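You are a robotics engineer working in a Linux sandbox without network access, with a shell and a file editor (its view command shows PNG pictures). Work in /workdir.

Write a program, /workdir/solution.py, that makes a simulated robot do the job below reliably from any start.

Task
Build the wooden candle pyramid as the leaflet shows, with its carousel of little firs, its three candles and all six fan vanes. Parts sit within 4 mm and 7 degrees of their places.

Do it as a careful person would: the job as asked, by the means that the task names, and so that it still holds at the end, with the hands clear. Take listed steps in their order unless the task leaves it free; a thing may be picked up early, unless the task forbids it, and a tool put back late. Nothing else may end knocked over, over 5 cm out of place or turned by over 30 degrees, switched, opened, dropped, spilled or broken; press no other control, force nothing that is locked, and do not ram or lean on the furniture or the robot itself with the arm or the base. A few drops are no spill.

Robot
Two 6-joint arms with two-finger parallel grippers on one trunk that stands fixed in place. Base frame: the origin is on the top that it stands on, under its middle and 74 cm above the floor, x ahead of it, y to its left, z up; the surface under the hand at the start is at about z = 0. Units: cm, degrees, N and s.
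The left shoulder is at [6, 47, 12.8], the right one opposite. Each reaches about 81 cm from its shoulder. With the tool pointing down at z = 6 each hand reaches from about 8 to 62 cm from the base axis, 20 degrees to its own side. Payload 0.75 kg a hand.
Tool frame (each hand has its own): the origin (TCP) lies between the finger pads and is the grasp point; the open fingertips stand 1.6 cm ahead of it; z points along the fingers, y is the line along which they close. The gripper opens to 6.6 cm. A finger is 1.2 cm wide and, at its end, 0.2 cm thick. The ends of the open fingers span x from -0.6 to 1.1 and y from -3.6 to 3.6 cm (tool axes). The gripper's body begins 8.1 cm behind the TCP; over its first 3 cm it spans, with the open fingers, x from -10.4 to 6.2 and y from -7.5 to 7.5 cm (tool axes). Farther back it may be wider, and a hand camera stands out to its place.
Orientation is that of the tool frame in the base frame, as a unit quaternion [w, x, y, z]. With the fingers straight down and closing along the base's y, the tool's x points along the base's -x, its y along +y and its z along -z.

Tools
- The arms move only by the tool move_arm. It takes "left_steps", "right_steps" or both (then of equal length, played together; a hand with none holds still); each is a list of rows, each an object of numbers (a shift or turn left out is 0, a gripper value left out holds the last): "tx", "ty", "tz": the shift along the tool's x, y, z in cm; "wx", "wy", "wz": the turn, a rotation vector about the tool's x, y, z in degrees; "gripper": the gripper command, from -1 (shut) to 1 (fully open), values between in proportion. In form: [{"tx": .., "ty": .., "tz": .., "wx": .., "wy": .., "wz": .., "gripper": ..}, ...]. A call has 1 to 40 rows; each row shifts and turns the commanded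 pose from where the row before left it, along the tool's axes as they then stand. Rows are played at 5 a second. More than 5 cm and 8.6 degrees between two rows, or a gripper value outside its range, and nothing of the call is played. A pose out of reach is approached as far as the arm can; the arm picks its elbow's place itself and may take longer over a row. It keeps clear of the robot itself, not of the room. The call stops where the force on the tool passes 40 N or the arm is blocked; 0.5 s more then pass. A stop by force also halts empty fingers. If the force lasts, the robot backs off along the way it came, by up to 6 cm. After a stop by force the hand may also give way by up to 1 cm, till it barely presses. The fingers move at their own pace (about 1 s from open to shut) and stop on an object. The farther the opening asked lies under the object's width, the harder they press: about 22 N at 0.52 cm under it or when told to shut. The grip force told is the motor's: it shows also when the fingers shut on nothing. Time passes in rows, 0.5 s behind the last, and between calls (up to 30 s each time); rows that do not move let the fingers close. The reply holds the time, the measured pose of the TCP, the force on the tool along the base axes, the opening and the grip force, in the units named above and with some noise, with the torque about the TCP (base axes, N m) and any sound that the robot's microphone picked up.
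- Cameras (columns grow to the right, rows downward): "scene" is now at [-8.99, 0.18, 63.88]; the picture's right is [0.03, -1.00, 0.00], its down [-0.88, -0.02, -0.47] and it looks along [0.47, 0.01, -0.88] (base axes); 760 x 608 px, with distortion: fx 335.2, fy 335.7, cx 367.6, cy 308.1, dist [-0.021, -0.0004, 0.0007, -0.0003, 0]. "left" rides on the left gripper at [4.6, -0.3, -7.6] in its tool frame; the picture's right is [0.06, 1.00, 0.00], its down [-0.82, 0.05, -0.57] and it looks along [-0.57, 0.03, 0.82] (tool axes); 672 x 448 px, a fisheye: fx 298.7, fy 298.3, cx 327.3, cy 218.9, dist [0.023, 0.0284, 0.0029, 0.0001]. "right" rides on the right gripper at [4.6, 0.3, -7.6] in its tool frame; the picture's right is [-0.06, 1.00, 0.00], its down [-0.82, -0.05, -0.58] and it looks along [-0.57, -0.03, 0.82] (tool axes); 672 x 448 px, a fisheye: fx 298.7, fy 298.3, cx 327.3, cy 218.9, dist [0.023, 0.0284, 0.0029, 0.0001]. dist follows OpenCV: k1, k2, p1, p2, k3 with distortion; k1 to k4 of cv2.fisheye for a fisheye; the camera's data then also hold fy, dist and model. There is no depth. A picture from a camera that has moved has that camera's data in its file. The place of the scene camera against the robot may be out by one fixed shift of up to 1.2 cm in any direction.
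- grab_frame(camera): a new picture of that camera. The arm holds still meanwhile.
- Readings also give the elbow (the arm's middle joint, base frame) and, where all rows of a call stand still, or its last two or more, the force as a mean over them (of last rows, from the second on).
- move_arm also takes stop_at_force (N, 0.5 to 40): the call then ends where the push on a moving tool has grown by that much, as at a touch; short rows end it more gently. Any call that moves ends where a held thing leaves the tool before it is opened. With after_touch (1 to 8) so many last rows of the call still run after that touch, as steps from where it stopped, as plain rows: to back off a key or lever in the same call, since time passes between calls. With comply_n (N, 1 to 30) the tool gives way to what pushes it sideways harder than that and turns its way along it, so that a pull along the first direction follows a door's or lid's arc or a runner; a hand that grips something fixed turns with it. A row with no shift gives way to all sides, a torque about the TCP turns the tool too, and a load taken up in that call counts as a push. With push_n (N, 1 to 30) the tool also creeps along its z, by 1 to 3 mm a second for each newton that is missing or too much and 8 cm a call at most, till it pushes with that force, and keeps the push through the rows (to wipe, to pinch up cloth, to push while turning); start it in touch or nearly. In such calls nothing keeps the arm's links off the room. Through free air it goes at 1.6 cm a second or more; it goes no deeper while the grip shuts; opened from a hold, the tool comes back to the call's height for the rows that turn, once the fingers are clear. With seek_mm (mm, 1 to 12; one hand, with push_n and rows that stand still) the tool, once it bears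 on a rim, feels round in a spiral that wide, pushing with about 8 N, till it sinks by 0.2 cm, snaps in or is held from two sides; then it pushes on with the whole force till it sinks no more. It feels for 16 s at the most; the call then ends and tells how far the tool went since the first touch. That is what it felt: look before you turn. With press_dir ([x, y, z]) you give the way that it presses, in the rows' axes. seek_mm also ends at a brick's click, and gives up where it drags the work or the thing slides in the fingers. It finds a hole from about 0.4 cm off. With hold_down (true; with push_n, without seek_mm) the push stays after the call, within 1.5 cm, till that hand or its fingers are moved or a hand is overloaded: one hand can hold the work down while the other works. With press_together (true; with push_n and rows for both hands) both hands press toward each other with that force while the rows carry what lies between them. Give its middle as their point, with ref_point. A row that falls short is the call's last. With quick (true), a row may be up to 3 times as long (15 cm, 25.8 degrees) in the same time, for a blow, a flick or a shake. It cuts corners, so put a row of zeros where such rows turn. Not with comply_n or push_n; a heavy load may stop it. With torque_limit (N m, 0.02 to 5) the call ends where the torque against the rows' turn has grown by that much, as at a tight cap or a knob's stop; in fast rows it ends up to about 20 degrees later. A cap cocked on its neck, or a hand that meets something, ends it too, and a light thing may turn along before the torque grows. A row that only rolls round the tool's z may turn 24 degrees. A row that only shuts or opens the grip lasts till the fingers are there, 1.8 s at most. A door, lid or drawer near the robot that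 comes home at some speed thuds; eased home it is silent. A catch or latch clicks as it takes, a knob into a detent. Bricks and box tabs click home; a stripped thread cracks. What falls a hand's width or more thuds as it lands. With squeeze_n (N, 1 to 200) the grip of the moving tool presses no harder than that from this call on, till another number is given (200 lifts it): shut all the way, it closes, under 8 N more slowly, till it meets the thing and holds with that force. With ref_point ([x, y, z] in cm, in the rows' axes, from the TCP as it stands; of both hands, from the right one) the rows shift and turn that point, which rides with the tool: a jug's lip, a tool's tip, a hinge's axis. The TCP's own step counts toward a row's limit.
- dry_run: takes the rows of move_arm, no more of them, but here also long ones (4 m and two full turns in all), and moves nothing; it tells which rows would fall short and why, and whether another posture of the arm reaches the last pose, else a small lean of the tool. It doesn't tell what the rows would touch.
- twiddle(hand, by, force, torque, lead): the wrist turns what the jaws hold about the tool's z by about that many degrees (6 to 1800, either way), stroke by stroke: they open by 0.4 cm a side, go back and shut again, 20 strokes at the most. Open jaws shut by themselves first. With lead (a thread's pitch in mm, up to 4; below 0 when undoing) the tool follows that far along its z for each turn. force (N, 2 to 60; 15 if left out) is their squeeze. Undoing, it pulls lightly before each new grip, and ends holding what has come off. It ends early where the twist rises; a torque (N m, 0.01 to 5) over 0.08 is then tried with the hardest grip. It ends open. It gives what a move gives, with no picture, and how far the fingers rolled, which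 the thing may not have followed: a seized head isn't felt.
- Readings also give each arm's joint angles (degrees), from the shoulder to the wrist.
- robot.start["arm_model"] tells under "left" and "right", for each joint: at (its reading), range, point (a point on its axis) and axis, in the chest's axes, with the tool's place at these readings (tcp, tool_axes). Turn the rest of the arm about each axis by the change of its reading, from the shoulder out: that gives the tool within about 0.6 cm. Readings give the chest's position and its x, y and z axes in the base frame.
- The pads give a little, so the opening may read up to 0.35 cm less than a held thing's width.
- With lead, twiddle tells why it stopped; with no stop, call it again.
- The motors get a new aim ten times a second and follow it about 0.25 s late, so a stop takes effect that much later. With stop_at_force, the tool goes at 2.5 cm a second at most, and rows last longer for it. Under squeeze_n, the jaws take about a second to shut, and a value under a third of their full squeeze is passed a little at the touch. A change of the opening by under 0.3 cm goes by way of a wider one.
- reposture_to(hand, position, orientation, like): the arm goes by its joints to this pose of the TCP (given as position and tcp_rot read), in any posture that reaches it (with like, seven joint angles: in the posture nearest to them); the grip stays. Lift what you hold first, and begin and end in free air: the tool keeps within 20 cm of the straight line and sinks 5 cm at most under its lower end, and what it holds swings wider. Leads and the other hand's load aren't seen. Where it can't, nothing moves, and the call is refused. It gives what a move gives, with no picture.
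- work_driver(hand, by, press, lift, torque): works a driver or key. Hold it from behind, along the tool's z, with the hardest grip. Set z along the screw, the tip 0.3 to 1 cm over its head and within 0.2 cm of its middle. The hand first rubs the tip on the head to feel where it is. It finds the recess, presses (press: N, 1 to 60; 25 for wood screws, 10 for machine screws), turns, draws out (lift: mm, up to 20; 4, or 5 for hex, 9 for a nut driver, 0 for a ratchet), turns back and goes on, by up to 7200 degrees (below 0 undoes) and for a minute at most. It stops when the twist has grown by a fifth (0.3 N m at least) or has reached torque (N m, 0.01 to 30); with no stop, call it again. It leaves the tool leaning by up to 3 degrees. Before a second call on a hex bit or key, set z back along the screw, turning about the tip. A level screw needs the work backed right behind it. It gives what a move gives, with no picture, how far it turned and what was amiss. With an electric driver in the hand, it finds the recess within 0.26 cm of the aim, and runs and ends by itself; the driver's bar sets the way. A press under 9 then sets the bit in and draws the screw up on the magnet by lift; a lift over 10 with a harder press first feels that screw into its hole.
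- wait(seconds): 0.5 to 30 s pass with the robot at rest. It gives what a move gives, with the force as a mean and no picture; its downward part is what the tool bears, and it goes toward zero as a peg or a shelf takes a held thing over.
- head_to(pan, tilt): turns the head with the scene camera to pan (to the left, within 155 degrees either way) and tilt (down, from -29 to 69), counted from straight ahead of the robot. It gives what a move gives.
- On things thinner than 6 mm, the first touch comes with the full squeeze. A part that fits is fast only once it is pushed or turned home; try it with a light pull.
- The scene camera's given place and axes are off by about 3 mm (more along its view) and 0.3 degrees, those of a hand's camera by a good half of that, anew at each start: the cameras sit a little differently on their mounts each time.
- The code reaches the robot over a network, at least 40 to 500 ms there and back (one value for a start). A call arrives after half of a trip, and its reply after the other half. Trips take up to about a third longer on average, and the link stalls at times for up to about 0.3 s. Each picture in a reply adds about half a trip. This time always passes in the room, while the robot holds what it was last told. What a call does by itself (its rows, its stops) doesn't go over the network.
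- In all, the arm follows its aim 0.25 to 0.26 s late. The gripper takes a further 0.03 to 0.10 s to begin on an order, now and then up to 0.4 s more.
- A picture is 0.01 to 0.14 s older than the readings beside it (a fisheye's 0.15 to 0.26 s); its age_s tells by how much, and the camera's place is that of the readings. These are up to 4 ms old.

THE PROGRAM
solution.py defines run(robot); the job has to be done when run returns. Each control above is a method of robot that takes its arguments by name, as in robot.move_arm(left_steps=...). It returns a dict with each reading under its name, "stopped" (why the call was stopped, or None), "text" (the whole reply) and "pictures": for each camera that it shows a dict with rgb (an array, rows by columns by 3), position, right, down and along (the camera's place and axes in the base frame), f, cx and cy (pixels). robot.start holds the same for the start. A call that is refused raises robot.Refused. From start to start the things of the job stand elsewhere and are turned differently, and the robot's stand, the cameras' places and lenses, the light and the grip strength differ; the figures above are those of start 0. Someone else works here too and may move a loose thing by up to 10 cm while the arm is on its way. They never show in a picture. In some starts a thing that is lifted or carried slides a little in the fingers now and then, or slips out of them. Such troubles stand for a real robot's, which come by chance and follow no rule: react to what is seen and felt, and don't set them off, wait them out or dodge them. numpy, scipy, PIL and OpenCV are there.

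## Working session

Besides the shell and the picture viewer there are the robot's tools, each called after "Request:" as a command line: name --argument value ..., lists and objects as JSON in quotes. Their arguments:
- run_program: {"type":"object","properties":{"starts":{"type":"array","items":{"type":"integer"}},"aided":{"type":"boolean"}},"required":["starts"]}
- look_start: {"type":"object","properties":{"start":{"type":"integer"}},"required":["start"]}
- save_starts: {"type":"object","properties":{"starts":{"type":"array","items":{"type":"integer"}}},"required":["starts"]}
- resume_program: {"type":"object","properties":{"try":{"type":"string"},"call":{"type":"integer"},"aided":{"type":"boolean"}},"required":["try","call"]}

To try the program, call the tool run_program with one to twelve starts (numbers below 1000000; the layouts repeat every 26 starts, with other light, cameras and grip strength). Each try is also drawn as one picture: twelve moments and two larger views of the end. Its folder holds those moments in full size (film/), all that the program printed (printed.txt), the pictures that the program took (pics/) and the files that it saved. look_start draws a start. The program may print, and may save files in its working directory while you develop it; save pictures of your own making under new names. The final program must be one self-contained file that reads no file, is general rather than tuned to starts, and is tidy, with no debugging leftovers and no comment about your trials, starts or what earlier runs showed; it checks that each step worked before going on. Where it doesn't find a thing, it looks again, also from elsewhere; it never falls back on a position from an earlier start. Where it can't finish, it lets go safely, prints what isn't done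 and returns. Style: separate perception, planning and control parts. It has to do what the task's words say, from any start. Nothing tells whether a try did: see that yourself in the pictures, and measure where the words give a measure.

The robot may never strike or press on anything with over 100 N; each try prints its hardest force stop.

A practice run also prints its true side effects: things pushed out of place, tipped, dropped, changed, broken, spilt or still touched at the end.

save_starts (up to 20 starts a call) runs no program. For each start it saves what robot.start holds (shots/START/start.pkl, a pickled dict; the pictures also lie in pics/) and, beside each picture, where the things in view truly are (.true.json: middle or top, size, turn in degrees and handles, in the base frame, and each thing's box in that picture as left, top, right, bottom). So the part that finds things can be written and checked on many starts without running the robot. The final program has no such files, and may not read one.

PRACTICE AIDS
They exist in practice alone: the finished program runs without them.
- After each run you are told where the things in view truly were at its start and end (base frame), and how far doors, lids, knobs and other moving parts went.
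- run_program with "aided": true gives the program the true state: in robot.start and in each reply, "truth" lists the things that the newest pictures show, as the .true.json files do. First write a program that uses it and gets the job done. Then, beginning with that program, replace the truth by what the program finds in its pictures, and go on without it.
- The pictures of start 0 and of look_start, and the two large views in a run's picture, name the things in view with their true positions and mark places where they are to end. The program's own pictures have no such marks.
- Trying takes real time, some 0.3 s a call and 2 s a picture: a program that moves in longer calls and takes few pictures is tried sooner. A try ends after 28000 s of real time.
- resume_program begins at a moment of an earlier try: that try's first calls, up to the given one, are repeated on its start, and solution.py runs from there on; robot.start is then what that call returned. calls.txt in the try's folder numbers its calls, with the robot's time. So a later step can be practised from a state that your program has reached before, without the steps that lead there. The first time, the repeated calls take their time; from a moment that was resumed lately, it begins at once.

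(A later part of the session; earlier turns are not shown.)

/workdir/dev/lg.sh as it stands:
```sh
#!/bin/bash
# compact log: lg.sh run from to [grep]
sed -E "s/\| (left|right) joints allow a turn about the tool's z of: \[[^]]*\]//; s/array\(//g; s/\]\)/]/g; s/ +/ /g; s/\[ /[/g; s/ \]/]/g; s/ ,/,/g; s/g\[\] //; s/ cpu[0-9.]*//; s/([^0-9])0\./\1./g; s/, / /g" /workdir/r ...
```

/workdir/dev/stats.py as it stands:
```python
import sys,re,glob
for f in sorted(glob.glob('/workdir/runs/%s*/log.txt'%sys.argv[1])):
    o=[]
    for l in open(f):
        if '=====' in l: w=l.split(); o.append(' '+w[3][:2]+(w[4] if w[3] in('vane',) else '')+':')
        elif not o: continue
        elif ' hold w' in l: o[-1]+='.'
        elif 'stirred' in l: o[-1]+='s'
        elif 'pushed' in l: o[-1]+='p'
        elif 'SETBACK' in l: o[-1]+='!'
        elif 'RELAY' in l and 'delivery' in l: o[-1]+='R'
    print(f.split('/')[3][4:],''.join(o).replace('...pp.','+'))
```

Request:
run_program --starts '[292,293,294,295,296,297,298,299,300,301,302,303]' --aided true

```text
start 292: the program ran to its end; ended at 1227 s after 493 calls; force stops 0; side effects: none; picture: runs/019_start292/film.png
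truly, at the start (base frame, cm): pyramid base middle [19.4, 5.3, 1.8], turned 96.0 degrees; spindle middle [35.2, -10.9, 9.4], turned -94.0 degrees; carousel disc middle [25.4, -25.3, 1.4], turned -146.0 degrees; three-armed yoke middle [49.8, -25.8, 1.4], turned 169.0 degrees; fan hub middle [43.0, -9.7, 2.4], turned -93.0 degrees; little fir middle [12.2, 28.6, 2.7], turned 140.0 degrees; pillar middle [19.2, -9.5, 7.4], turned -94.0 degrees; pyramid candle middle [34.4, 20.1, 3.9], turned -91.0 degrees; little fir middle [20.8, 44.7, 2.7], turned 39.0 degrees; pillar middle [24.5, -10.0, 7.4], turned -94.0 degrees; pyramid candle middle [39.7, 20.1, 3.9], turned -91.0 degrees; little fir middle [13.0, 22.2, 2.7], turned 61.0 degrees; pillar middle [29.8, -10.4, 7.4], turned -94.0 degrees; pyramid candle middle [45.0, 20.0, 3.9], turned -91.0 degrees; fan vane middle [1.0, 25.1, 0.7], turned -98.0 degrees; fan vane middle [24.0, 33.7, 2.6], turned 91.0 degrees
truly, at the end (base frame, cm): pyramid base middle [19.4, 5.2, 1.8], turned 97.0 degrees; spindle middle [19.4, 5.2, 9.2], turned -129.0 degrees; carousel disc middle [19.4, 5.2, 4.8], turned 31.0 degrees; three-armed yoke middle [20.3, 3.8, 12.9], turned -143.0 degrees; fan hub middle [19.4, 5.1, 18.4], turned -149.0 degrees; little fir middle [16.2, 5.1, 6.6], turned -50.0 degrees; pillar middle [22.0, 11.2, 6.8], turned -135.0 degrees; pyramid candle middle [16.1, -2.4, 5.3], turned -45.0 degrees; little fir middle [20.9, 7.9, 6.6], turned 71.0 degrees; pillar middle [23.3, -0.1, 6.8], turned -63.0 degrees; little fir middle [21.0, 2.5, 6.6], turned 151.0 degrees; pillar middle [12.8, 4.4, 6.8], turned 177.0 degrees; pyramid candle middle [14.4, 11.8, 5.3], turned -80.0 degrees; fan vane middle [19.4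, 11.8, 18.4], turned 91.0 degrees; fan vane middle [19.5, -1.5, 18.3], turned -89.0 degrees; fan vane middle [25.1, 8.6, 18.4], turned 31.0 degrees
The pyramid is built.
calls 493 t 1226.3

start 293: the program ran to its end; ended at 1051 s after 528 calls; force stops 0; side effects: none; picture: runs/019_start293/film.png
truly, at the start (base frame, cm): pyramid base middle [28.8, 10.5, 1.8], turned -90.0 degrees; spindle middle [28.9, -5.0, 9.4], turned -94.0 degrees; carousel disc middle [17.3, -15.5, 1.4], turned -84.0 degrees; three-armed yoke middle [34.4, -19.5, 1.4], turned -95.0 degrees; fan hub middle [44.4, 0.7, 2.4], turned -179.0 degrees; little fir middle [13.5, 21.4, 2.7], turned -54.0 degrees; pillar middle [12.9, -3.8, 7.4], turned -94.0 degrees; pyramid candle middle [35.5, 26.5, 3.9], turned -90.0 degrees; little fir middle [30.6, 30.6, 2.3], turned 122.0 degrees; pillar middle [18.2, -4.2, 7.4], turned -94.0 degrees; pyramid candle middle [40.8, 26.5, 3.9], turned -90.0 degrees; little fir middle [10.8, 28.8, 2.7], turned -72.0 degrees; pillar middle [23.5, -4.5, 7.4], turned -94.0 degrees; pyramid candle middle [46.1, 26.5, 3.9], turned -90.0 degrees; fan vane middle [19.8, 40.7, 2.6], turned 94.0 degrees; fan vane middle [2.0, 29.8, 0.7], turned 132.0 degrees
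truly, at the end (base frame, cm): pyramid base middle [28.8, 10.5, 1.8], turned -90.0 degrees; spindle middle [28.8, 10.5, 9.2], turned -136.0 degrees; carousel disc middle [28.8, 10.5, 4.8], turned 31.0 degrees; three-armed yoke middle [28.0, 9.0, 12.9], turned 150.0 degrees; fan hub middle [28.8, 10.5, 18.4], turned -151.0 degrees; little fir middle [25.7, 10.4, 6.6], turned -44.0 degrees; pillar middle [25.5, 16.2, 6.8], turned -118.0 degrees; pyramid candle middle [20.6, 10.5, 5.3], turned -86.0 degrees; pillar middle [35.5, 10.5, 6.8], turned -161.0 degrees; pyramid candle middle [33.0, 3.3, 5.3], turned 90.0 degrees; little fir middle [30.3, 13.2, 6.6], turned 107.0 degrees; pillar middle [25.5, 4.8, 6.8], turned -147.0 degrees; pyramid candle middle [33.0, 17.6, 5.3], turned 147.0 degrees; fan vane middle [34.5, 7.0, 18.4], turned -31.0 degrees; fan vane middle [28.9, 17.1, 18.4], turned 89.0 degrees; fan vane middle [28.6, 3.8, 18.4], turned -91.0 degrees
Setback: stopped in row 8 (right hand): the held thing left the tool; the commanded pose is now the measured one
The pyramid is built.
calls 528 t 1051.1

start 294: the program ran to its end; ended at 1050 s after 554 calls; force stops 0; side effects: none; picture: runs/019_start294/film.png
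truly, at the start (base frame, cm): pyramid base middle [36.1, 4.0, 1.8], turned -86.0 degrees; spindle middle [42.2, -10.9, 9.4], turned -88.0 degrees; carousel disc middle [13.3, -22.2, 1.4], turned -91.0 degrees; three-armed yoke middle [38.0, -24.8, 1.4], turned -78.0 degrees; fan hub middle [49.1, -11.1, 2.4], turned -99.0 degrees; little fir middle [16.2, -8.8, 2.7], turned 132.0 degrees; pillar middle [26.2, -11.3, 7.4], turned -88.0 degrees; pyramid candle middle [41.1, 19.8, 3.9], turned -98.0 degrees; little fir middle [27.8, 15.0, 0.9], turned 157.0 degrees; pillar middle [31.5, -11.1, 7.4], turned -88.0 degrees; pyramid candle middle [46.4, 19.1, 3.9], turned -98.0 degrees; little fir middle [14.8, 18.4, 2.7], turned 148.0 degrees; pillar middle [36.8, -11.0, 7.4], turned -88.0 degrees; pyramid candle middle [51.7, 18.3, 3.9], turned -98.0 degrees; fan vane middle [12.3, 0.2, 0.7], turned 175.0 degrees; fan vane middle [29.2, 34.3, 0.7], turned 172.0 degrees
truly, at the end (base frame, cm): pyramid base middle [36.1, 4.0, 1.8], turned -86.0 degrees; spindle middle [36.1, 4.0, 9.2], turned -148.0 degrees; carousel disc middle [36.1, 3.9, 4.8], turned 146.0 degrees; three-armed yoke middle [35.2, 5.3, 12.9], turned 33.0 degrees; fan hub middle [36.2, 4.0, 18.4], turned -31.0 degrees; little fir middle [37.9, 6.6, 6.6], turned 152.0 degrees; pillar middle [32.5, 9.5, 6.8], turned -135.0 degrees; pyramid candle middle [40.7, -2.9, 5.3], turned -106.0 degrees; little fir middle [33.0, 4.2, 6.6], turned -40.0 degrees; pillar middle [42.8, 4.3, 6.8], turned -156.0 degrees; pyramid candle middle [27.9, 3.4, 5.3], turned -96.0 degrees; little fir middle [37.5, 1.1, 6.6], turned -178.0 degrees; pillar middle [33.2, -2.0, 6.8], turned -149.0 degrees; pyramid candle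 middle [39.9, 11.4, 5.3], turned -177.0 degrees; fan vane middle [36.0, -2.7, 18.3], turned -91.0 degrees; fan vane middle [30.3, 0.8, 18.4], turned -151.0 degrees
The pyramid is built.
calls 554 t 1050.2

start 295: the program ran to its end; ended at 993 s after 521 calls; force stops 0; side effects: none; picture: runs/019_start295/film.png
truly, at the start (base frame, cm): pyramid base middle [32.3, 4.1, 1.8], turned -92.0 degrees; spindle middle [49.0, -10.2, 9.4], turned -86.0 degrees; carousel disc middle [26.7, -23.6, 1.4], turned 152.0 degrees; three-armed yoke middle [41.7, -26.3, 1.4], turned 91.0 degrees; fan hub middle [48.6, 3.7, 2.4], turned 82.0 degrees; little fir middle [15.4, 22.3, 0.9], turned -131.0 degrees; pillar middle [33.0, -11.3, 7.4], turned -86.0 degrees; pyramid candle middle [38.5, 21.2, 3.9], turned -90.0 degrees; little fir middle [15.3, 24.5, 2.7], turned -10.0 degrees; pillar middle [38.3, -10.9, 7.4], turned -86.0 degrees; pyramid candle middle [43.8, 21.2, 3.9], turned -90.0 degrees; little fir middle [15.3, 13.5, 2.7], turned 105.0 degrees; pillar middle [43.6, -10.5, 7.4], turned -86.0 degrees; pyramid candle middle [49.1, 21.2, 3.9], turned -90.0 degrees; fan vane middle [24.5, 35.4, 2.6], turned 90.0 degrees; fan vane middle [29.8, 35.4, 2.6], turned 90.0 degrees
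truly, at the end (base frame, cm): pyramid base middle [32.3, 4.1, 1.8], turned -92.0 degrees; spindle middle [32.3, 4.1, 9.2], turned -142.0 degrees; carousel disc middle [32.4, 4.1, 4.8], turned 33.0 degrees; three-armed yoke middle [31.6, 5.6, 12.9], turned 28.0 degrees; fan hub middle [32.4, 4.2, 18.4], turned 87.0 degrees; little fir middle [33.8, 6.9, 6.6], turned -41.0 degrees; pillar middle [28.8, -1.5, 6.8], turned -21.0 degrees; pyramid candle middle [36.8, 11.1, 5.3], turned -163.0 degrees; little fir middle [29.2, 3.9, 6.6], turned -17.0 degrees; pillar middle [39.0, 3.9, 6.8], turned -43.0 degrees; pyramid candle middle [24.1, 4.4, 5.3], turned -52.0 degrees; little fir middle [34.1, 1.5, 6.6], turned 105.0 degrees; pillar middle [29.3, 10.0, 6.8], turned 147.0 degrees; pyramid candle middle [36.2, -3.3, 5.3], turned -112.0 degrees; fan vane middle [38.3, 7.2, 18.3], turned 27.0 degrees; fan vane middle [26.8, 7.9, 18.4], turned 147.0 degrees
The pyramid is built.
calls 521 t 992.5

start 296: the program ran to its end; ended at 942 s after 515 calls; force stops 0; side effects: none; picture: runs/019_start296/film.png
truly, at the start (base frame, cm): pyramid base middle [29.4, 6.0, 1.8], turned -93.0 degrees; spindle middle [42.4, -10.8, 9.4], turned -88.0 degrees; carousel disc middle [26.5, -27.4, 1.4], turned -15.0 degrees; three-armed yoke middle [46.0, -25.6, 1.4], turned -81.0 degrees; fan hub middle [45.6, -1.5, 2.4], turned -103.0 degrees; little fir middle [14.8, 6.5, 2.7], turned 135.0 degrees; pillar middle [26.3, -11.3, 7.4], turned -88.0 degrees; pyramid candle middle [40.7, 23.0, 3.9], turned -86.0 degrees; little fir middle [19.3, -8.0, 2.7], turned 82.0 degrees; pillar middle [31.6, -11.1, 7.4], turned -88.0 degrees; pyramid candle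 middle [45.9, 23.4, 3.9], turned -86.0 degrees; little fir middle [49.8, 16.3, 2.7], turned -159.0 degrees; pillar middle [36.9, -10.9, 7.4], turned -88.0 degrees; pyramid candle middle [51.2, 23.7, 3.9], turned -86.0 degrees; fan vane middle [15.9, 32.3, 0.7], turned -42.0 degrees; fan vane middle [30.2, 35.7, 2.6], turned 90.0 degrees
truly, at the end (base frame, cm): pyramid base middle [29.4, 6.0, 1.8], turned -93.0 degrees; spindle middle [29.5, 6.0, 9.2], turned -137.0 degrees; carousel disc middle [29.5, 6.0, 4.8], turned 30.0 degrees; three-armed yoke middle [28.7, 7.4, 12.9], turned 27.0 degrees; fan hub middle [29.6, 6.0, 18.4], turned -91.0 degrees; little fir middle [31.0, 3.2, 6.6], turned 154.0 degrees; pillar middle [26.4, 11.9, 6.8], turned -133.0 degrees; pyramid candle middle [21.2, 6.3, 5.3], turned -93.0 degrees; little fir middle [26.3, 6.0, 6.6], turned 126.0 degrees; pillar middle [25.8, 0.4, 6.8], turned -163.0 degrees; pyramid candle middle [33.3, -1.4, 5.3], turned -133.0 degrees; little fir middle [31.1, 8.7, 6.6], turned 41.0 degrees; pillar middle [36.0, 5.7, 6.8], turned -114.0 degrees; pyramid candle middle [33.9, 12.9, 5.3], turned -173.0 degrees; fan vane middle [23.9, 9.4, 18.4], turned 149.0 degrees; fan vane middle [29.4, -0.6, 18.4], turned -91.0 degrees
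The pyramid is built.
calls 515 t 942.3

start 297: the program ran to its end; ended at 1003 s after 526 calls; force stops 0; side effects: none; picture: runs/019_start297/film.png
truly, at the start (base frame, cm): pyramid base middle [24.9, 5.9, 1.8], turned 5.0 degrees; spindle middle [29.7, -9.7, 9.4], turned -85.0 degrees; carousel disc middle [26.2, -23.0, 1.4], turned -34.0 degrees; three-armed yoke middle [41.9, -20.3, 1.4], turned -89.0 degrees; fan hub middle [45.6, -5.7, 2.4], turned -108.0 degrees; little fir middle [21.4, 21.2, 2.7], turned -42.0 degrees; pillar middle [13.7, -10.9, 7.4], turned -85.0 degrees; pyramid candle middle [40.4, 21.5, 3.9], turned -90.0 degrees; little fir middle [50.7, 6.1, 2.7], turned 47.0 degrees; pillar middle [18.9, -10.5, 7.4], turned -85.0 degrees; pyramid candle middle [45.7, 21.5, 3.9], turned -90.0 degrees; little fir middle [16.7, 24.6, 2.7], turned 157.0 degrees; pillar middle [24.2, -10.0, 7.4], turned -85.0 degrees; pyramid candle middle [51.0, 21.5, 3.9], turned -90.0 degrees; fan vane middle [24.5, 35.4, 2.6], turned 90.0 degrees; fan vane middle [29.8, 35.4, 2.6], turned 90.0 degrees
truly, at the end (base frame, cm): pyramid base middle [25.0, 6.0, 1.8], turned 5.0 degrees; spindle middle [25.0, 6.1, 9.2], turned -55.0 degrees; carousel disc middle [25.0, 6.0, 4.8], turned -103.0 degrees; three-armed yoke middle [26.5, 5.3, 12.9], turned -115.0 degrees; fan hub middle [25.0, 6.2, 18.4], turned -152.0 degrees; little fir middle [21.8, 6.8, 6.6], turned -30.0 degrees; pillar middle [24.5, 12.6, 6.8], turned -96.0 degrees; pyramid candle middle [25.6, -2.2, 5.3], turned -16.0 degrees; pillar middle [19.5, 2.3, 6.8], turned -46.0 degrees; pyramid candle middle [17.5, 9.5, 5.3], turned 5.0 degrees; little fir middle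 [27.1, 8.4, 6.6], turned -15.0 degrees; pillar middle [31.0, 3.2, 6.8], turned -44.0 degrees; pyramid candle middle [31.8, 10.7, 5.3], turned 134.0 degrees; fan vane middle [19.1, 3.0, 18.3], turned -152.0 degrees; fan vane middle [30.6, 2.7, 18.4], turned -32.0 degrees; fan vane middle [19.4, 9.7, 18.3], turned 148.0 degrees
The pyramid is built.
calls 526 t 1003.2

start 298: the program ran to its end; ended at 973 s after 507 calls; force stops 0; side effects: none; picture: runs/019_start298/film.png
truly, at the start (base frame, cm): pyramid base middle [37.6, 5.0, 1.8], turned -102.0 degrees; spindle middle [31.7, -10.7, 9.4], turned -88.0 degrees; carousel disc middle [26.0, -25.7, 1.4], turned 69.0 degrees; three-armed yoke middle [44.4, -24.5, 1.4], turned 7.0 degrees; fan hub middle [48.5, -11.5, 2.4], turned -77.0 degrees; little fir middle [16.5, 11.6, 2.7], turned 21.0 degrees; pillar middle [15.7, -11.0, 7.4], turned -88.0 degrees; pyramid candle middle [40.5, 21.5, 3.9], turned -90.0 degrees; little fir middle [45.7, 44.5, 2.7], turned 30.0 degrees; pillar middle [21.0, -10.8, 7.4], turned -88.0 degrees; pyramid candle middle [45.8, 21.5, 3.9], turned -90.0 degrees; little fir middle [18.2, 16.5, 2.7], turned -106.0 degrees; pillar middle [26.3, -10.7, 7.4], turned -88.0 degrees; pyramid candle middle [51.1, 21.5, 3.9], turned -90.0 degrees; fan vane middle [11.2, 33.5, 0.7], turned 65.0 degrees; fan vane middle [27.4, 33.4, 2.6], turned 92.0 degrees
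truly, at the end (base frame, cm): pyramid base middle [37.7, 5.0, 1.8], turned -102.0 degrees; spindle middle [37.7, 5.0, 9.2], turned -166.0 degrees; carousel disc middle [37.7, 5.0, 4.8], turned 25.0 degrees; three-armed yoke middle [37.1, 6.6, 12.9], turned 18.0 degrees; fan hub middle [37.6, 5.0, 18.4], turned -92.0 degrees; little fir middle [34.5, 5.3, 6.6], turned -51.0 degrees; pillar middle [33.2, 0.1, 6.8], turned -11.0 degrees; pyramid candle middle [43.3, 11.1, 5.3], turned 165.0 degrees; little fir middle [39.5, 7.6, 6.6], turned -153.0 degrees; pillar middle [35.7, 11.3, 6.8], turned 9.0 degrees; pyramid candle middle [29.6, 6.7, 5.3], turned -88.0 degrees; little fir middle [39.1, 2.1, 6.6], turned -91.0 degrees; pillar middle [44.2, 3.6, 6.8], turned -93.0 degrees; pyramid candle middle [40.2, -2.9, 5.3], turned -21.0 degrees; fan vane middle [43.5, 8.1, 18.4], turned 28.0 degrees; fan vane middle [32.0, 8.5, 18.4], turned 148.0 degrees
Setback: the vane is far from where it was meant to be
The pyramid is built.
calls 507 t 973.0

start 299: the program ran to its end; ended at 1014 s after 502 calls; force stops 0; side effects: none; picture: runs/019_start299/film.png
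truly, at the start (base frame, cm): pyramid base middle [32.4, 3.7, 1.8], turned -90.0 degrees; spindle middle [49.0, -12.6, 9.4], turned -98.0 degrees; carousel disc middle [20.4, -18.8, 1.4], turned 159.0 degrees; three-armed yoke middle [40.8, -23.8, 1.4], turned -1.0 degrees; fan hub middle [53.0, -20.5, 2.4], turned 14.0 degrees; little fir middle [16.4, -2.8, 2.7], turned 21.0 degrees; pillar middle [33.1, -10.1, 7.4], turned -98.0 degrees; pyramid candle middle [39.9, 21.9, 3.9], turned -91.0 degrees; little fir middle [50.6, -4.5, 2.7], turned 78.0 degrees; pillar middle [38.4, -10.9, 7.4], turned -98.0 degrees; pyramid candle middle [45.2, 21.8, 3.9], turned -91.0 degrees; little fir middle [45.5, 17.4, 2.7], turned 2.0 degrees; pillar middle [43.6, -11.7, 7.4], turned -98.0 degrees; pyramid candle middle [50.5, 21.8, 3.9], turned -91.0 degrees; fan vane middle [5.6, 29.3, 0.7], turned 126.0 degrees; fan vane middle [27.7, 35.5, 0.7], turned 159.0 degrees
truly, at the end (base frame, cm): pyramid base middle [32.4, 3.7, 1.8], turned -90.0 degrees; spindle middle [32.4, 3.7, 9.2], turned -162.0 degrees; carousel disc middle [32.4, 3.7, 4.8], turned 34.0 degrees; three-armed yoke middle [31.7, 5.1, 12.9], turned 29.0 degrees; fan hub middle [32.4, 3.6, 18.4], turned 90.0 degrees; little fir middle [34.2, 1.1, 6.6], turned 11.0 degrees; pillar middle [29.1, -2.0, 6.8], turned -21.0 degrees; pyramid candle middle [24.2, 3.7, 5.3], turned -81.0 degrees; little fir middle [29.3, 3.5, 6.6], turned 137.0 degrees; pillar middle [39.1, 3.7, 6.8], turned -56.0 degrees; pyramid candle middle [36.6, -3.6, 5.3], turned -173.0 degrees; little fir middle [33.8, 6.5, 6.6], turned -148.0 degrees; pillar middle [29.2, 9.5, 6.8], turned 151.0 degrees; pyramid candle middle [36.7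, 10.8, 5.3], turned 148.0 degrees; fan vane middle [32.4, -3.0, 18.4], turned -90.0 degrees; fan vane middle [26.7, 0.3, 18.4], turned -150.0 degrees
The pyramid is built.
calls 502 t 1013.7

start 300: the program ran to its end; ended at 1132 s after 550 calls; force stops 0; side effects: none; picture: runs/019_start300/film.png
truly, at the start (base frame, cm): pyramid base middle [34.8, 6.3, 1.8], turned -92.0 degrees; spindle middle [42.8, -12.7, 9.4], turned -100.0 degrees; carousel disc middle [10.2, -9.6, 1.4], turned 13.0 degrees; three-armed yoke middle [40.9, -24.9, 1.4], turned -93.0 degrees; fan hub middle [49.6, -12.9, 2.4], turned -92.0 degrees; little fir middle [18.1, 30.1, 2.7], turned 89.0 degrees; pillar middle [27.0, -9.9, 7.4], turned -100.0 degrees; pyramid candle middle [40.4, 21.5, 3.9], turned -90.0 degrees; little fir middle [27.0, 14.0, 1.0], turned -44.0 degrees; pillar middle [32.2, -10.8, 7.4], turned -100.0 degrees; pyramid candle middle [45.7, 21.5, 3.9], turned -90.0 degrees; little fir middle [43.2, 44.9, 2.7], turned -11.0 degrees; pillar middle [37.4, -11.6, 7.4], turned -100.0 degrees; pyramid candle middle [51.0, 21.5, 3.9], turned -90.0 degrees; fan vane middle [30.5, 42.0, 0.7], turned 48.0 degrees; fan vane middle [11.2, 19.7, 0.7], turned -97.0 degrees
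truly, at the end (base frame, cm): pyramid base middle [34.9, 6.3, 1.8], turned -92.0 degrees; spindle middle [34.9, 6.3, 9.2], turned -168.0 degrees; carousel disc middle [34.9, 6.3, 4.8], turned 29.0 degrees; three-armed yoke middle [36.6, 6.2, 12.9], turned -92.0 degrees; fan hub middle [34.8, 6.3, 18.4], turned -31.0 degrees; little fir middle [36.5, 9.0, 6.6], turned -39.0 degrees; pillar middle [31.8, 12.1, 6.8], turned -101.0 degrees; pyramid candle middle [39.3, 13.3, 5.3], turned 149.0 degrees; little fir middle [31.8, 6.3, 6.6], turned 133.0 degrees; pillar middle [41.5, 6.1, 6.8], turned -153.0 degrees; pyramid candle middle [38.8, -1.0, 5.3], turned -72.0 degrees; little fir middle [36.5, 3.5, 6.6], turned -3.0 degrees; pillar middle [31.4, 0.7, 6.8], turned -100.0 degrees; pyramid candle middle [26.6, 6.6, 5.3], turned -103.0 degrees; fan vane middle [29.1, 9.7, 18.4], turned 149.0 degrees; fan vane middle [34.7, -0.3, 18.4], turned -91.0 degrees
The pyramid is built.
calls 550 t 1132.1

start 301: the program ran to its end; ended at 880 s after 471 calls; force stops 0; side effects: none; picture: runs/019_start301/film.png
truly, at the start (base frame, cm): pyramid base middle [34.7, 7.9, 1.8], turned -87.0 degrees; spindle middle [39.4, -8.1, 9.4], turned -81.0 degrees; carousel disc middle [12.3, -11.0, 1.4], turned 120.0 degrees; three-armed yoke middle [43.5, -23.9, 1.4], turned -75.0 degrees; fan hub middle [47.8, -10.7, 2.4], turned -85.0 degrees; little fir middle [24.2, 44.1, 2.7], turned -152.0 degrees; pillar middle [23.5, -10.6, 7.4], turned -81.0 degrees; pyramid candle middle [40.4, 21.5, 3.9], turned -90.0 degrees; little fir middle [17.6, 10.0, 2.7], turned 108.0 degrees; pillar middle [28.7, -9.7, 7.4], turned -81.0 degrees; pyramid candle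 middle [45.7, 21.5, 3.9], turned -90.0 degrees; little fir middle [20.0, 4.3, 2.7], turned -89.0 degrees; pillar middle [33.9, -8.9, 7.4], turned -81.0 degrees; pyramid candle middle [51.0, 21.5, 3.9], turned -90.0 degrees; fan vane middle [12.9, 32.2, 0.7], turned 137.0 degrees; fan vane middle [30.0, 37.9, 2.6], turned 90.0 degrees
truly, at the end (base frame, cm): pyramid base middle [34.7, 7.9, 1.8], turned -87.0 degrees; spindle middle [34.7, 8.0, 9.2], turned -161.0 degrees; carousel disc middle [34.7, 7.9, 4.8], turned 157.0 degrees; three-armed yoke middle [36.4, 8.0, 12.9], turned -86.0 degrees; fan hub middle [34.7, 8.1, 18.4], turned -30.0 degrees; little fir middle [36.0, 10.9, 6.6], turned -129.0 degrees; pillar middle [31.7, 2.0, 6.8], turned -38.0 degrees; pyramid candle middle [39.3, 0.9, 5.3], turned 133.0 degrees; little fir middle [31.6, 7.5, 6.6], turned 59.0 degrees; pillar middle [31.1, 13.4, 6.8], turned 17.0 degrees; pyramid candle middle [38.5, 15.3, 5.3], turned 168.0 degrees; little fir middle [36.6, 5.4, 6.6], turned -24.0 degrees; pillar middle [41.3, 8.3, 6.8], turned -87.0 degrees; pyramid candle middle [26.5, 7.4, 5.3], turned -57.0 degrees; fan vane middle [40.5, 4.8, 18.4], turned -30.0 degrees; fan vane middle [40.5, 11.4, 18.3], turned 30.0 degrees
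The pyramid is built.
calls 471 t 880.4

start 302: the program ran to its end; ended at 1505 s after 701 calls; force stops 1, the hardest at 46 N; side effects: py comb tipped; py comb was pushed out of place; picture: runs/019_start302/film.png
truly, at the start (base frame, cm): pyramid base middle [33.8, 5.5, 1.8], turned -90.0 degrees; spindle middle [45.4, -9.1, 9.4], turned -90.0 degrees; carousel disc middle [15.6, -18.1, 1.4], turned -92.0 degrees; three-armed yoke middle [43.3, -22.9, 1.4], turned -68.0 degrees; fan hub middle [50.4, 7.5, 2.4], turned 98.0 degrees; little fir middle [18.7, 5.6, 2.7], turned -66.0 degrees; pillar middle [29.4, -8.9, 7.4], turned -90.0 degrees; pyramid candle middle [39.4, 22.5, 3.9], turned -84.0 degrees; little fir middle [16.0, 11.5, 2.7], turned 138.0 degrees; pillar middle [34.7, -8.9, 7.4], turned -90.0 degrees; pyramid candle middle [44.6, 23.0, 3.9], turned -84.0 degrees; little fir middle [29.3, 16.3, 2.0], turned -116.0 degrees; pillar middle [40.0, -9.0, 7.4], turned -90.0 degrees; pyramid candle middle [49.9, 23.5, 3.9], turned -84.0 degrees; fan vane middle [24.5, 35.4, 2.6], turned 90.0 degrees; fan vane middle [29.8, 35.4, 2.6], turned 90.0 degrees
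truly, at the end (base frame, cm): pyramid base middle [33.9, 5.7, 1.8], turned -90.0 degrees; spindle middle [34.0, 5.8, 9.2], turned -159.0 degrees; carousel disc middle [33.9, 5.7, 4.8], turned 145.0 degrees; three-armed yoke middle [33.1, 7.2, 12.9], turned 30.0 degrees; fan hub middle [34.2, 5.8, 18.4], turned 91.0 degrees; little fir middle [35.3, 2.9, 6.6], turned -103.0 degrees; pillar middle [30.7, 11.5, 6.8], turned -102.0 degrees; pyramid candle middle [38.1, 12.9, 5.3], turned -160.0 degrees; little fir middle [30.8, 6.0, 6.6], turned -99.0 degrees; pyramid candle middle [25.7, 5.7, 5.3], turned -50.0 degrees; little fir middle [35.8, 8.3, 6.6], turned 179.0 degrees; pillar middle [30.7, 0.0, 6.8], turned -111.0 degrees; pyramid candle middle [38.1, -1.5, 5.3], turned -95.0 degrees; fan vane middle [40.0, 2.6, 18.2], turned -29.0 degrees; fan vane middle [34.1, 24.8, 8.0], turned -87.0 degrees; fan vane middle [28.4, 9.0, 18.6], turned 151.0 degrees
Setback: stopped in row 22 (left hand): the force on the tool passed its limit at 46 N (the readings are from after the stop); the commanded pose is now the measured one
Setback: the vane is not where it was
Setback: no vane is found that can be taken
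Setback: no vane is found that can be taken
Setback: no vane is found that can be taken
Setback: no vane is found that can be taken
Not fitted: 1 x vane
calls 701 t 1505.0

start 303: the program ran to its end; ended at 1105 s after 507 calls; force stops 0; side effects: none; picture: runs/019_start303/film.png
truly, at the start (base frame, cm): pyramid base middle [34.4, 4.8, 1.8], turned -89.0 degrees; spindle middle [36.3, -8.5, 9.4], turned -89.0 degrees; carousel disc middle [17.4, -19.1, 1.4], turned 43.0 degrees; three-armed yoke middle [43.2, -20.7, 1.4], turned -173.0 degrees; fan hub middle [44.6, -9.2, 2.4], turned 0.0 degrees; little fir middle [49.4, 12.8, 2.7], turned -120.0 degrees; pillar middle [20.3, -8.5, 7.4], turned -89.0 degrees; pyramid candle middle [40.4, 21.5, 3.9], turned -90.0 degrees; little fir middle [20.4, 17.9, 2.7], turned 73.0 degrees; pillar middle [25.6, -8.5, 7.4], turned -89.0 degrees; pyramid candle middle [45.7, 21.5, 3.9], turned -90.0 degrees; little fir middle [50.1, 2.9, 2.7], turned -26.0 degrees; pillar middle [30.9, -8.4, 7.4], turned -89.0 degrees; pyramid candle middle [51.0, 21.5, 3.9], turned -90.0 degrees; fan vane middle [26.7, 40.9, 0.7], turned 105.0 degrees; fan vane middle [11.0, 31.5, 0.7], turned -167.0 degrees
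truly, at the end (base frame, cm): pyramid base middle [34.5, 4.8, 1.8], turned -90.0 degrees; spindle middle [34.5, 4.8, 9.2], turned -164.0 degrees; carousel disc middle [34.5, 4.8, 4.8], turned -87.0 degrees; three-armed yoke middle [33.7, 3.3, 12.9], turned 150.0 degrees; fan hub middle [34.5, 4.8, 18.4], turned -32.0 degrees; little fir middle [31.3, 4.6, 6.6], turned -140.0 degrees; pillar middle [31.1, 10.5, 6.8], turned -129.0 degrees; pyramid candle middle [38.7, -2.4, 5.3], turned -110.0 degrees; little fir middle [35.9, 7.6, 6.6], turned 130.0 degrees; pillar middle [31.2, -1.0, 6.8], turned -119.0 degrees; pyramid candle middle [38.6, 12.0, 5.3], turned -170.0 degrees; little fir middle [36.2, 2.1, 6.6], turned 51.0 degrees; pillar middle [41.1, 4.8, 6.8], turned 162.0 degrees; pyramid candle middle [26.2, 4.7, 5.3], turned -50.0 degrees; fan vane middle [34.2, -1.8, 18.4], turned -92.0 degrees; fan vane middle [34.7, 11.5, 18.4], turned 88.0 degrees
The pyramid is built.
calls 507 t 1105.1
```

```bash
cd /workdir/dev; python3 stats.py 019; grep -n SETBACK ../runs/019_start302/log.txt | cut -c1-200 | head -3
```

```text
start292  sp:..pp. di:..pp. fi:.R. fi:..pp. fi:..pp. fi:..pp. pi:..pp. pi:..pp. pi:+ yo:..p..pp. ca:..spp. ca:+ ca:+ hu:..pp. va1:+ va2:..pp. va3:..pp. va4:..pp. va5:..pp. va6:+
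start293  sp:+ di:.! di:..pp. fi:..pp. fi:..pp. fi:..pp. pi:+ pi:+ pi:+ yo:..p..pp. ca:..pp. ca:+ ca:..pp. hu:+ va1:..pp. va2:+ va3:+ va4:+ va5:..pp. va6:+
start294  sp:+ di:..pp. fi:+ fi:.+ fi:+ pi:+ pi:...sp..pp. pi:...sp..pp. yo:...p..pp. ca:..pp. ca:+ ca:..pp. hu:..spp. va1:...spp. va2:..pp. va3:..pp. va4:..pp. va5:..pp. va6:.R. va6:+
start295  sp:..pp. di:..pp. fi:+ fi:..pp. fi:..pp. pi:..pp. pi:+ pi:..pp. yo:..p..pp. ca:+ ca:+ ca:+ hu:+ va1:...sp..pp. va2:+ va3:+ va4:...sp+ va5:+ va6:+
start296  sp:+ di:..pp. fi:+ fi:+ fi:+ pi:.+ pi:..pp. pi:+ yo:..p..pp. ca:+ ca:+ ca:..pp.p. hu:+ va1:..pp. va2:...sp+ va3:+ va4:..pp. va5:+ va6:...sp..pp.
start297  sp:+ di:..pp. fi:+ fi:..pp. fi:+ pi:+ pi:..pp. pi:+ yo:..p..pp. ca:+ ca:..pp. ca:..pp. hu:...spp. va1:+ va2:..pp. va3:..pp. va4:..pp. va5:+ va6:...sp...sp+
start298  sp:+ di:..pp. fi:+ fi:+ fi:..pp. pi:+ pi:..pp. pi:+ yo:...p..pp. ca:+ ca:+ ca:..pp. hu:+ va1:..pp. va2:..pp. va3:..pp. va4:..pp. va5:...sp.! va5:..pp. va6:+
start299  sp:+ di:..sp..pp. fi:+ fi:+ fi:+ pi:..pp. pi:+ pi:+ yo:..p..pp. ca:+ ca:+ ca:..pp. hu:..pp. va1:..pp. va2:..pp. va3:..pp. va4:+ va5:+ va6:+
start300  sp:.+ di:..pp. fi:.R. fi:..pp. fi:..pp. fi:..pp. pi:+ pi:+ pi:+ yo:..p..pp. ca:+ ca:.+ ca:.+ hu:..pp. va1:+ va2:..pp. va3:+ va4:...sp+ va5:+ va6:+
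start301  sp:..pp. di:..pp. fi:..pp. fi:..pp. fi:..pp. pi:+ pi:+ pi:..pp. yo:..p..pp. ca:+ ca:..pp. ca:..pp. hu:..pp. va1:+ va2:+ va3:+ va4:..pp. va5:..pp. va6:+
start302  sp:+ di:..pp. fi:+ fi:+ fi:..pp. pi:+ pi:+ pi:+ yo:..p..pp. ca:+ ca:..pp. ca:+ hu:+ va1:+ va2:..spp. va3:+ va4:! va4:! va4:..pp. va5:...sp+ va6:! va6:! va6:! va6:!
start303  sp:+ di:..pp. fi:+ fi:+ fi:+ pi:+ pi:+ pi:+ yo:..p..pp. ca:..pp. ca:+ ca:..pp. hu:..pp. va1:+ va2:..pp. va3:+ va4:..sp+ va5:..pp. va6:..pp.
947:[430 951s] SETBACK stopped in row 22 (left hand): the force on the tool passed its limit at 46 N (the readings are from after the stop); the commanded pose is now the measured one | l n27  g[0.05]
964:[436 969s] SETBACK the vane is not where it was | l n20  g[0.05] F[1.7, 0.0, 1.0] w3.53 gf0.0  | left joints allow a turn about the tool's z of: [270.0, -70.0] stops so far: 1, the hardest at 46 N
1183:[550 1201s] SETBACK no vane is found that can be taken | r n12  g[] F[1.5, 1.3, 2.1] w6.59 gf0.1  | right joints allow a turn about the tool's z of: [170.0, -170.0] stops so far: 1, the hardest a
```

```bash
cd /workdir/dev; ./lg.sh 019_start302 424 437 | cut -c1-420; ls ../runs/019_start302/pics | grep -E '^4[23]' | grep png | tr '\n' ' '; ls ../runs/019_start302/dbg | grep -E '04[23]' | tr '\n' ' '; cat dbg.py
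```

```text
[425 939s] measure ['vane@[35.92 4.99 17.04] tilt3.3 yaw-29 .63' 'hub@[34.33 5.92 16.04] tilt3.3 yaw31 .74'] trims [[.08 .07 -.06 .11 -.22 .18] [.05 -.05 -.08 -.23 -.23 .05]] TRUE [40.0 2.5 18.2] tilt3 yaw-29.0 z[16.3 20.1] est[40.3 2.63 18.35]
[425 939s] hold w.32 moved in hand [.02 -.06 -.01 -.37 .09 -.03]
[425 939s] rel 1 [.04 -.06 .03 .1 .09 .36]
[426 942s] mv l n3 g[-.62] F[.8 -2.3 .2] w1.22 gf.2 at [35.87 5.06 20.47]
[427 944s] mv l n4 F[-.4 .2 -3.7] w1.22 gf.0 at [34.46 5.8 24.18]
[427 944s] miss [.19 -.09 .04] dq [.17 .28 -.47 -.09 -. .29]
[429 944s] measure ['vane@[35.92 5.04 17.] tilt6.7 yaw-29 .63'] trims [[.08 .08 -.05 .09 -.17 .12] [.12 -.05 -.06 -.22 -.4 .15]] TRUE [40.0 2.6 18.0] tilt6 yaw-29.0 z[15.8 20.1] est[40.36 2.66 18.03]
[429 944s] FITTED vane [-.02 -.03 .02 -1.39 2.72 .04] TRUE [40.0 2.6 18.0] tilt6 yaw-29.0 z[15.8 20.1] est[40.36 2.66 18.03]
[429 944s] ===== vane 4 0
[429 944s] plan vane@[30.06 30.52 1.25] tilt3.5 yaw90 left w.45 cost 1.97 to [34.38 7.65 17.11] q [[-25. 6. 124. -17. 45. -103.] [-50. 32. 55. -9. 88. -142.]]
[430 951s] SETBACK stopped in row 22 (left hand): the force on the tool passed its limit at 46 N (the readings are from after the stop); the commanded pose is now the measured one | l n27 g[.05] F[-3.2 .2 1.3] w3.53 gf.2 stopped in row 22 (left hand): the force on the tool passed its limit at 46 N (the readings are from after the stop); the commanded pose is now the measured one stops so far: 1 the hardest at 46 N st
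[431 955s] mv l n17 F[-.3 -.4 -3.5] w3.53 gf.1 stops so far: 1 the hardest at 46 N at [25.11 42.93 27.86]
[431 955s] miss [-.11 .07 .14] dq [.54 -.27 -.1 -.39 .2 .07]
[432 960s] mv r n20 F[3.0 2.4 1.9] w6.59 gf.0 stops so far: 1 the hardest at 46 N at [24.86 -35.99 27.94]
[432 960s] miss [.14 -.01 .06] dq [.34 .08 -.18 -.61 -.16 .26]
[434 961s] measure ['vane@[29.24 27.55 1.23] tilt3.7 yaw94 .04'] trims [[-.02 -.02 -.01 .11 -.14 .01]] TRUE [34.1 24.8 8.0] tilt93 yaw-87.0 z[2.4 13.6] est[28.87 32.53 2.49]
[434 961s] measure ['vane@[29.06 27.27 1.24] tilt3.4 yaw94 .03'] trims [[-. -. -. .03 -.02 .]] TRUE [34.1 24.8 8.0] tilt93 yaw-87.0 z[2.4 13.6] est[28.76 32.24 2.52]
[434 961s] confirm False vane@[30.06 30.52 1.25] tilt3.5 yaw90 moved .00
[434 961s] review GONE ['vane@[30.06 30.52 1.25] tilt3.5 yaw90']
[434 961s] ===== vane 4 1
[434 961s] plan vane@[30.06 30.52 1.25] tilt3.5 yaw90 left w.45 cost 2.03 to [34.38 7.65 17.11] q [[-25. 6. 124. -17. 45. -103.] [-50. 32. 55. -9. 88. -142.]]
[435 969s] mv l n20 g[.05] F[1.7 .0 1.0] w3.53 gf.0 stops so far: 1 the hardest at 46 N at [30.09 32.08 8.28]
[435 969s] miss [-.13 .22 .04] dq [.3 -.37 .28 .07 .25 .32]
[436 969s] measure ['vane@[30.02 30.37 1.24] tilt4.9 yaw90 .01'] trims [[.02 -.01 -.03 .01 -.04 .04]] TRUE [34.1 24.8 8.0] tilt93 yaw-87.0 z[2.4 13.6] est[29.98 35.38 2.39]
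[436 969s] measure ['vane@[30.02 30.38 1.24] tilt4.4 yaw90 .01'] trims [[.01 -. -.04 -. -. .]] TRUE [34.1 24.8 8.0] tilt93 yaw-87.0 z[2.4 13.6] est[29.97 35.38 2.44]
[436 969s] confirm False vane@[30.06 30.52 1.25] tilt3.5 yaw90 moved .00
[436 969s] FORGET vane@[30.06 30.52 1.25] tilt3.5 yaw90
[436 969s] SETBACK the vane is not where it was | l n20 g[.05] F[1.7 .0 1.0] w3.53 gf.0 stops so far: 1 the hardest at 46 N
[437 976s] mv l n20 F[-.5 -1.0 -3.1] w3.53 gf.1 stops so far: 1 the hardest at 46 N at [24.96 43.27 28.07]
[437 976s] miss [.04 -.27 -.07] dq [-.54 .12 .06 -.2 -.22 -.6]
424_left.png 425_right.png 428_left.png 429_right.png 431_left.png 436_left.png 0043_measure.pkl 0420_measure.pkl 0425_measure.pkl 0429_measure.pkl 0434_confirm.pkl 0434_review.pkl 0436_confirm.pkl 0439_review.pkl ck0429.pkl ck0434.pkl from load import *
import os
RESUME=''
_cwd=os.getcwd(); os.chdir('/tmp'); 
import load
load.RESUME=''
exec(open('/workdir/dev/tail.py').read(),load.__dict__); os.chdir(_cwd)
def ld(run,name):
    f=sorted(glob.glob(f'/workdir/runs/{run}/dbg/{name}*'))[0]
    o=load._U(open(f,'rb')).load()
    def fix(x):
        if isinstance(x,View): x.smooth=cv2.GaussianBlur(x.rgb.astype(np.float32),(0,0),0.6)
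        elif isinstance(x,(list,tuple)):
            for y in x: fix(y)
    fix(o)
    if run[:3]=='009' and isinstance(o,tuple) and isinstance(o[0],Eyes):
        for t in o[0].world.things:
            if is_held(t): t.link.info=np.linalg.inv(covariance(IN_HAND,PADS,t.link.pose))
            elif t.socket: t.link.info=Thing(t.kind,t.pose,t.socket.spread,t.host,t.socket).link.info; t.link.mean=t.link.mean@t.socket.droop
    return o
def show(run,ns,size=440,pad=40,cols=4,out='/tmp/a.png',dots=True):
    ims=[]
    for n in ns:
        r=run
        if ':' in str(n): r,n=n.split(':'); r=run[:9]+r
        if glob.glob(f'/workdir/runs/{r}/dbg/%04d_confirm*'%int(n)):
            E,v,t=ld(r,'%04d_confirm'%int(n)); print(n,E.confirm(v,t)); vs,ts=[v],[t]
        else: E,vs,ts,a=ld(r,'%04d_measure'%int(n)); print(n,np.round(E.measure(vs,ts,*a),2))
        for v in vs:
            im=np.ascontiguousarray(overlay(v,[t for t in v.things if getattr(t,'kind',None) not in (MAT,TRUNK)] if dots else [E.world.things[0]],size,ts[0] if pad else None,pad=pad)); ims.append((n,im))
    rows=[[]]
    for n,im in ims:
        im=im.copy(); cv2.putText(im,str(n),(4,16),0,.5,(255,255,0),1)
        if sum(i.shape[1] for i in rows[-1])+im.shape[1]>cols*size: rows.append([])
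        rows[-1].append(im)
    W=max(sum(i.shape[1] for i in r) for r in rows); pad_=lambda i,h,w:np.pad(i,((0,h-i.shape[0]),(0,w-i.shape[1]),(0,0)))
    rows=[np.hstack([pad_(i,max(j.shape[0] for j in r),i.shape[1]) for i in r]) for r in rows]
    cv2.imwrite(out,np.vstack([pad_(r,r.shape[0],W) for r in rows])[...,::-1])
if __name__=='__main__':
    kw=dict(a.split('=') for a in sys.argv[2:] if '=' in a)
    show(sys.argv[1],[a for a in sys.argv[2:] if '=' not in a],**{k:int(v) for k,v in kw.items()})
```

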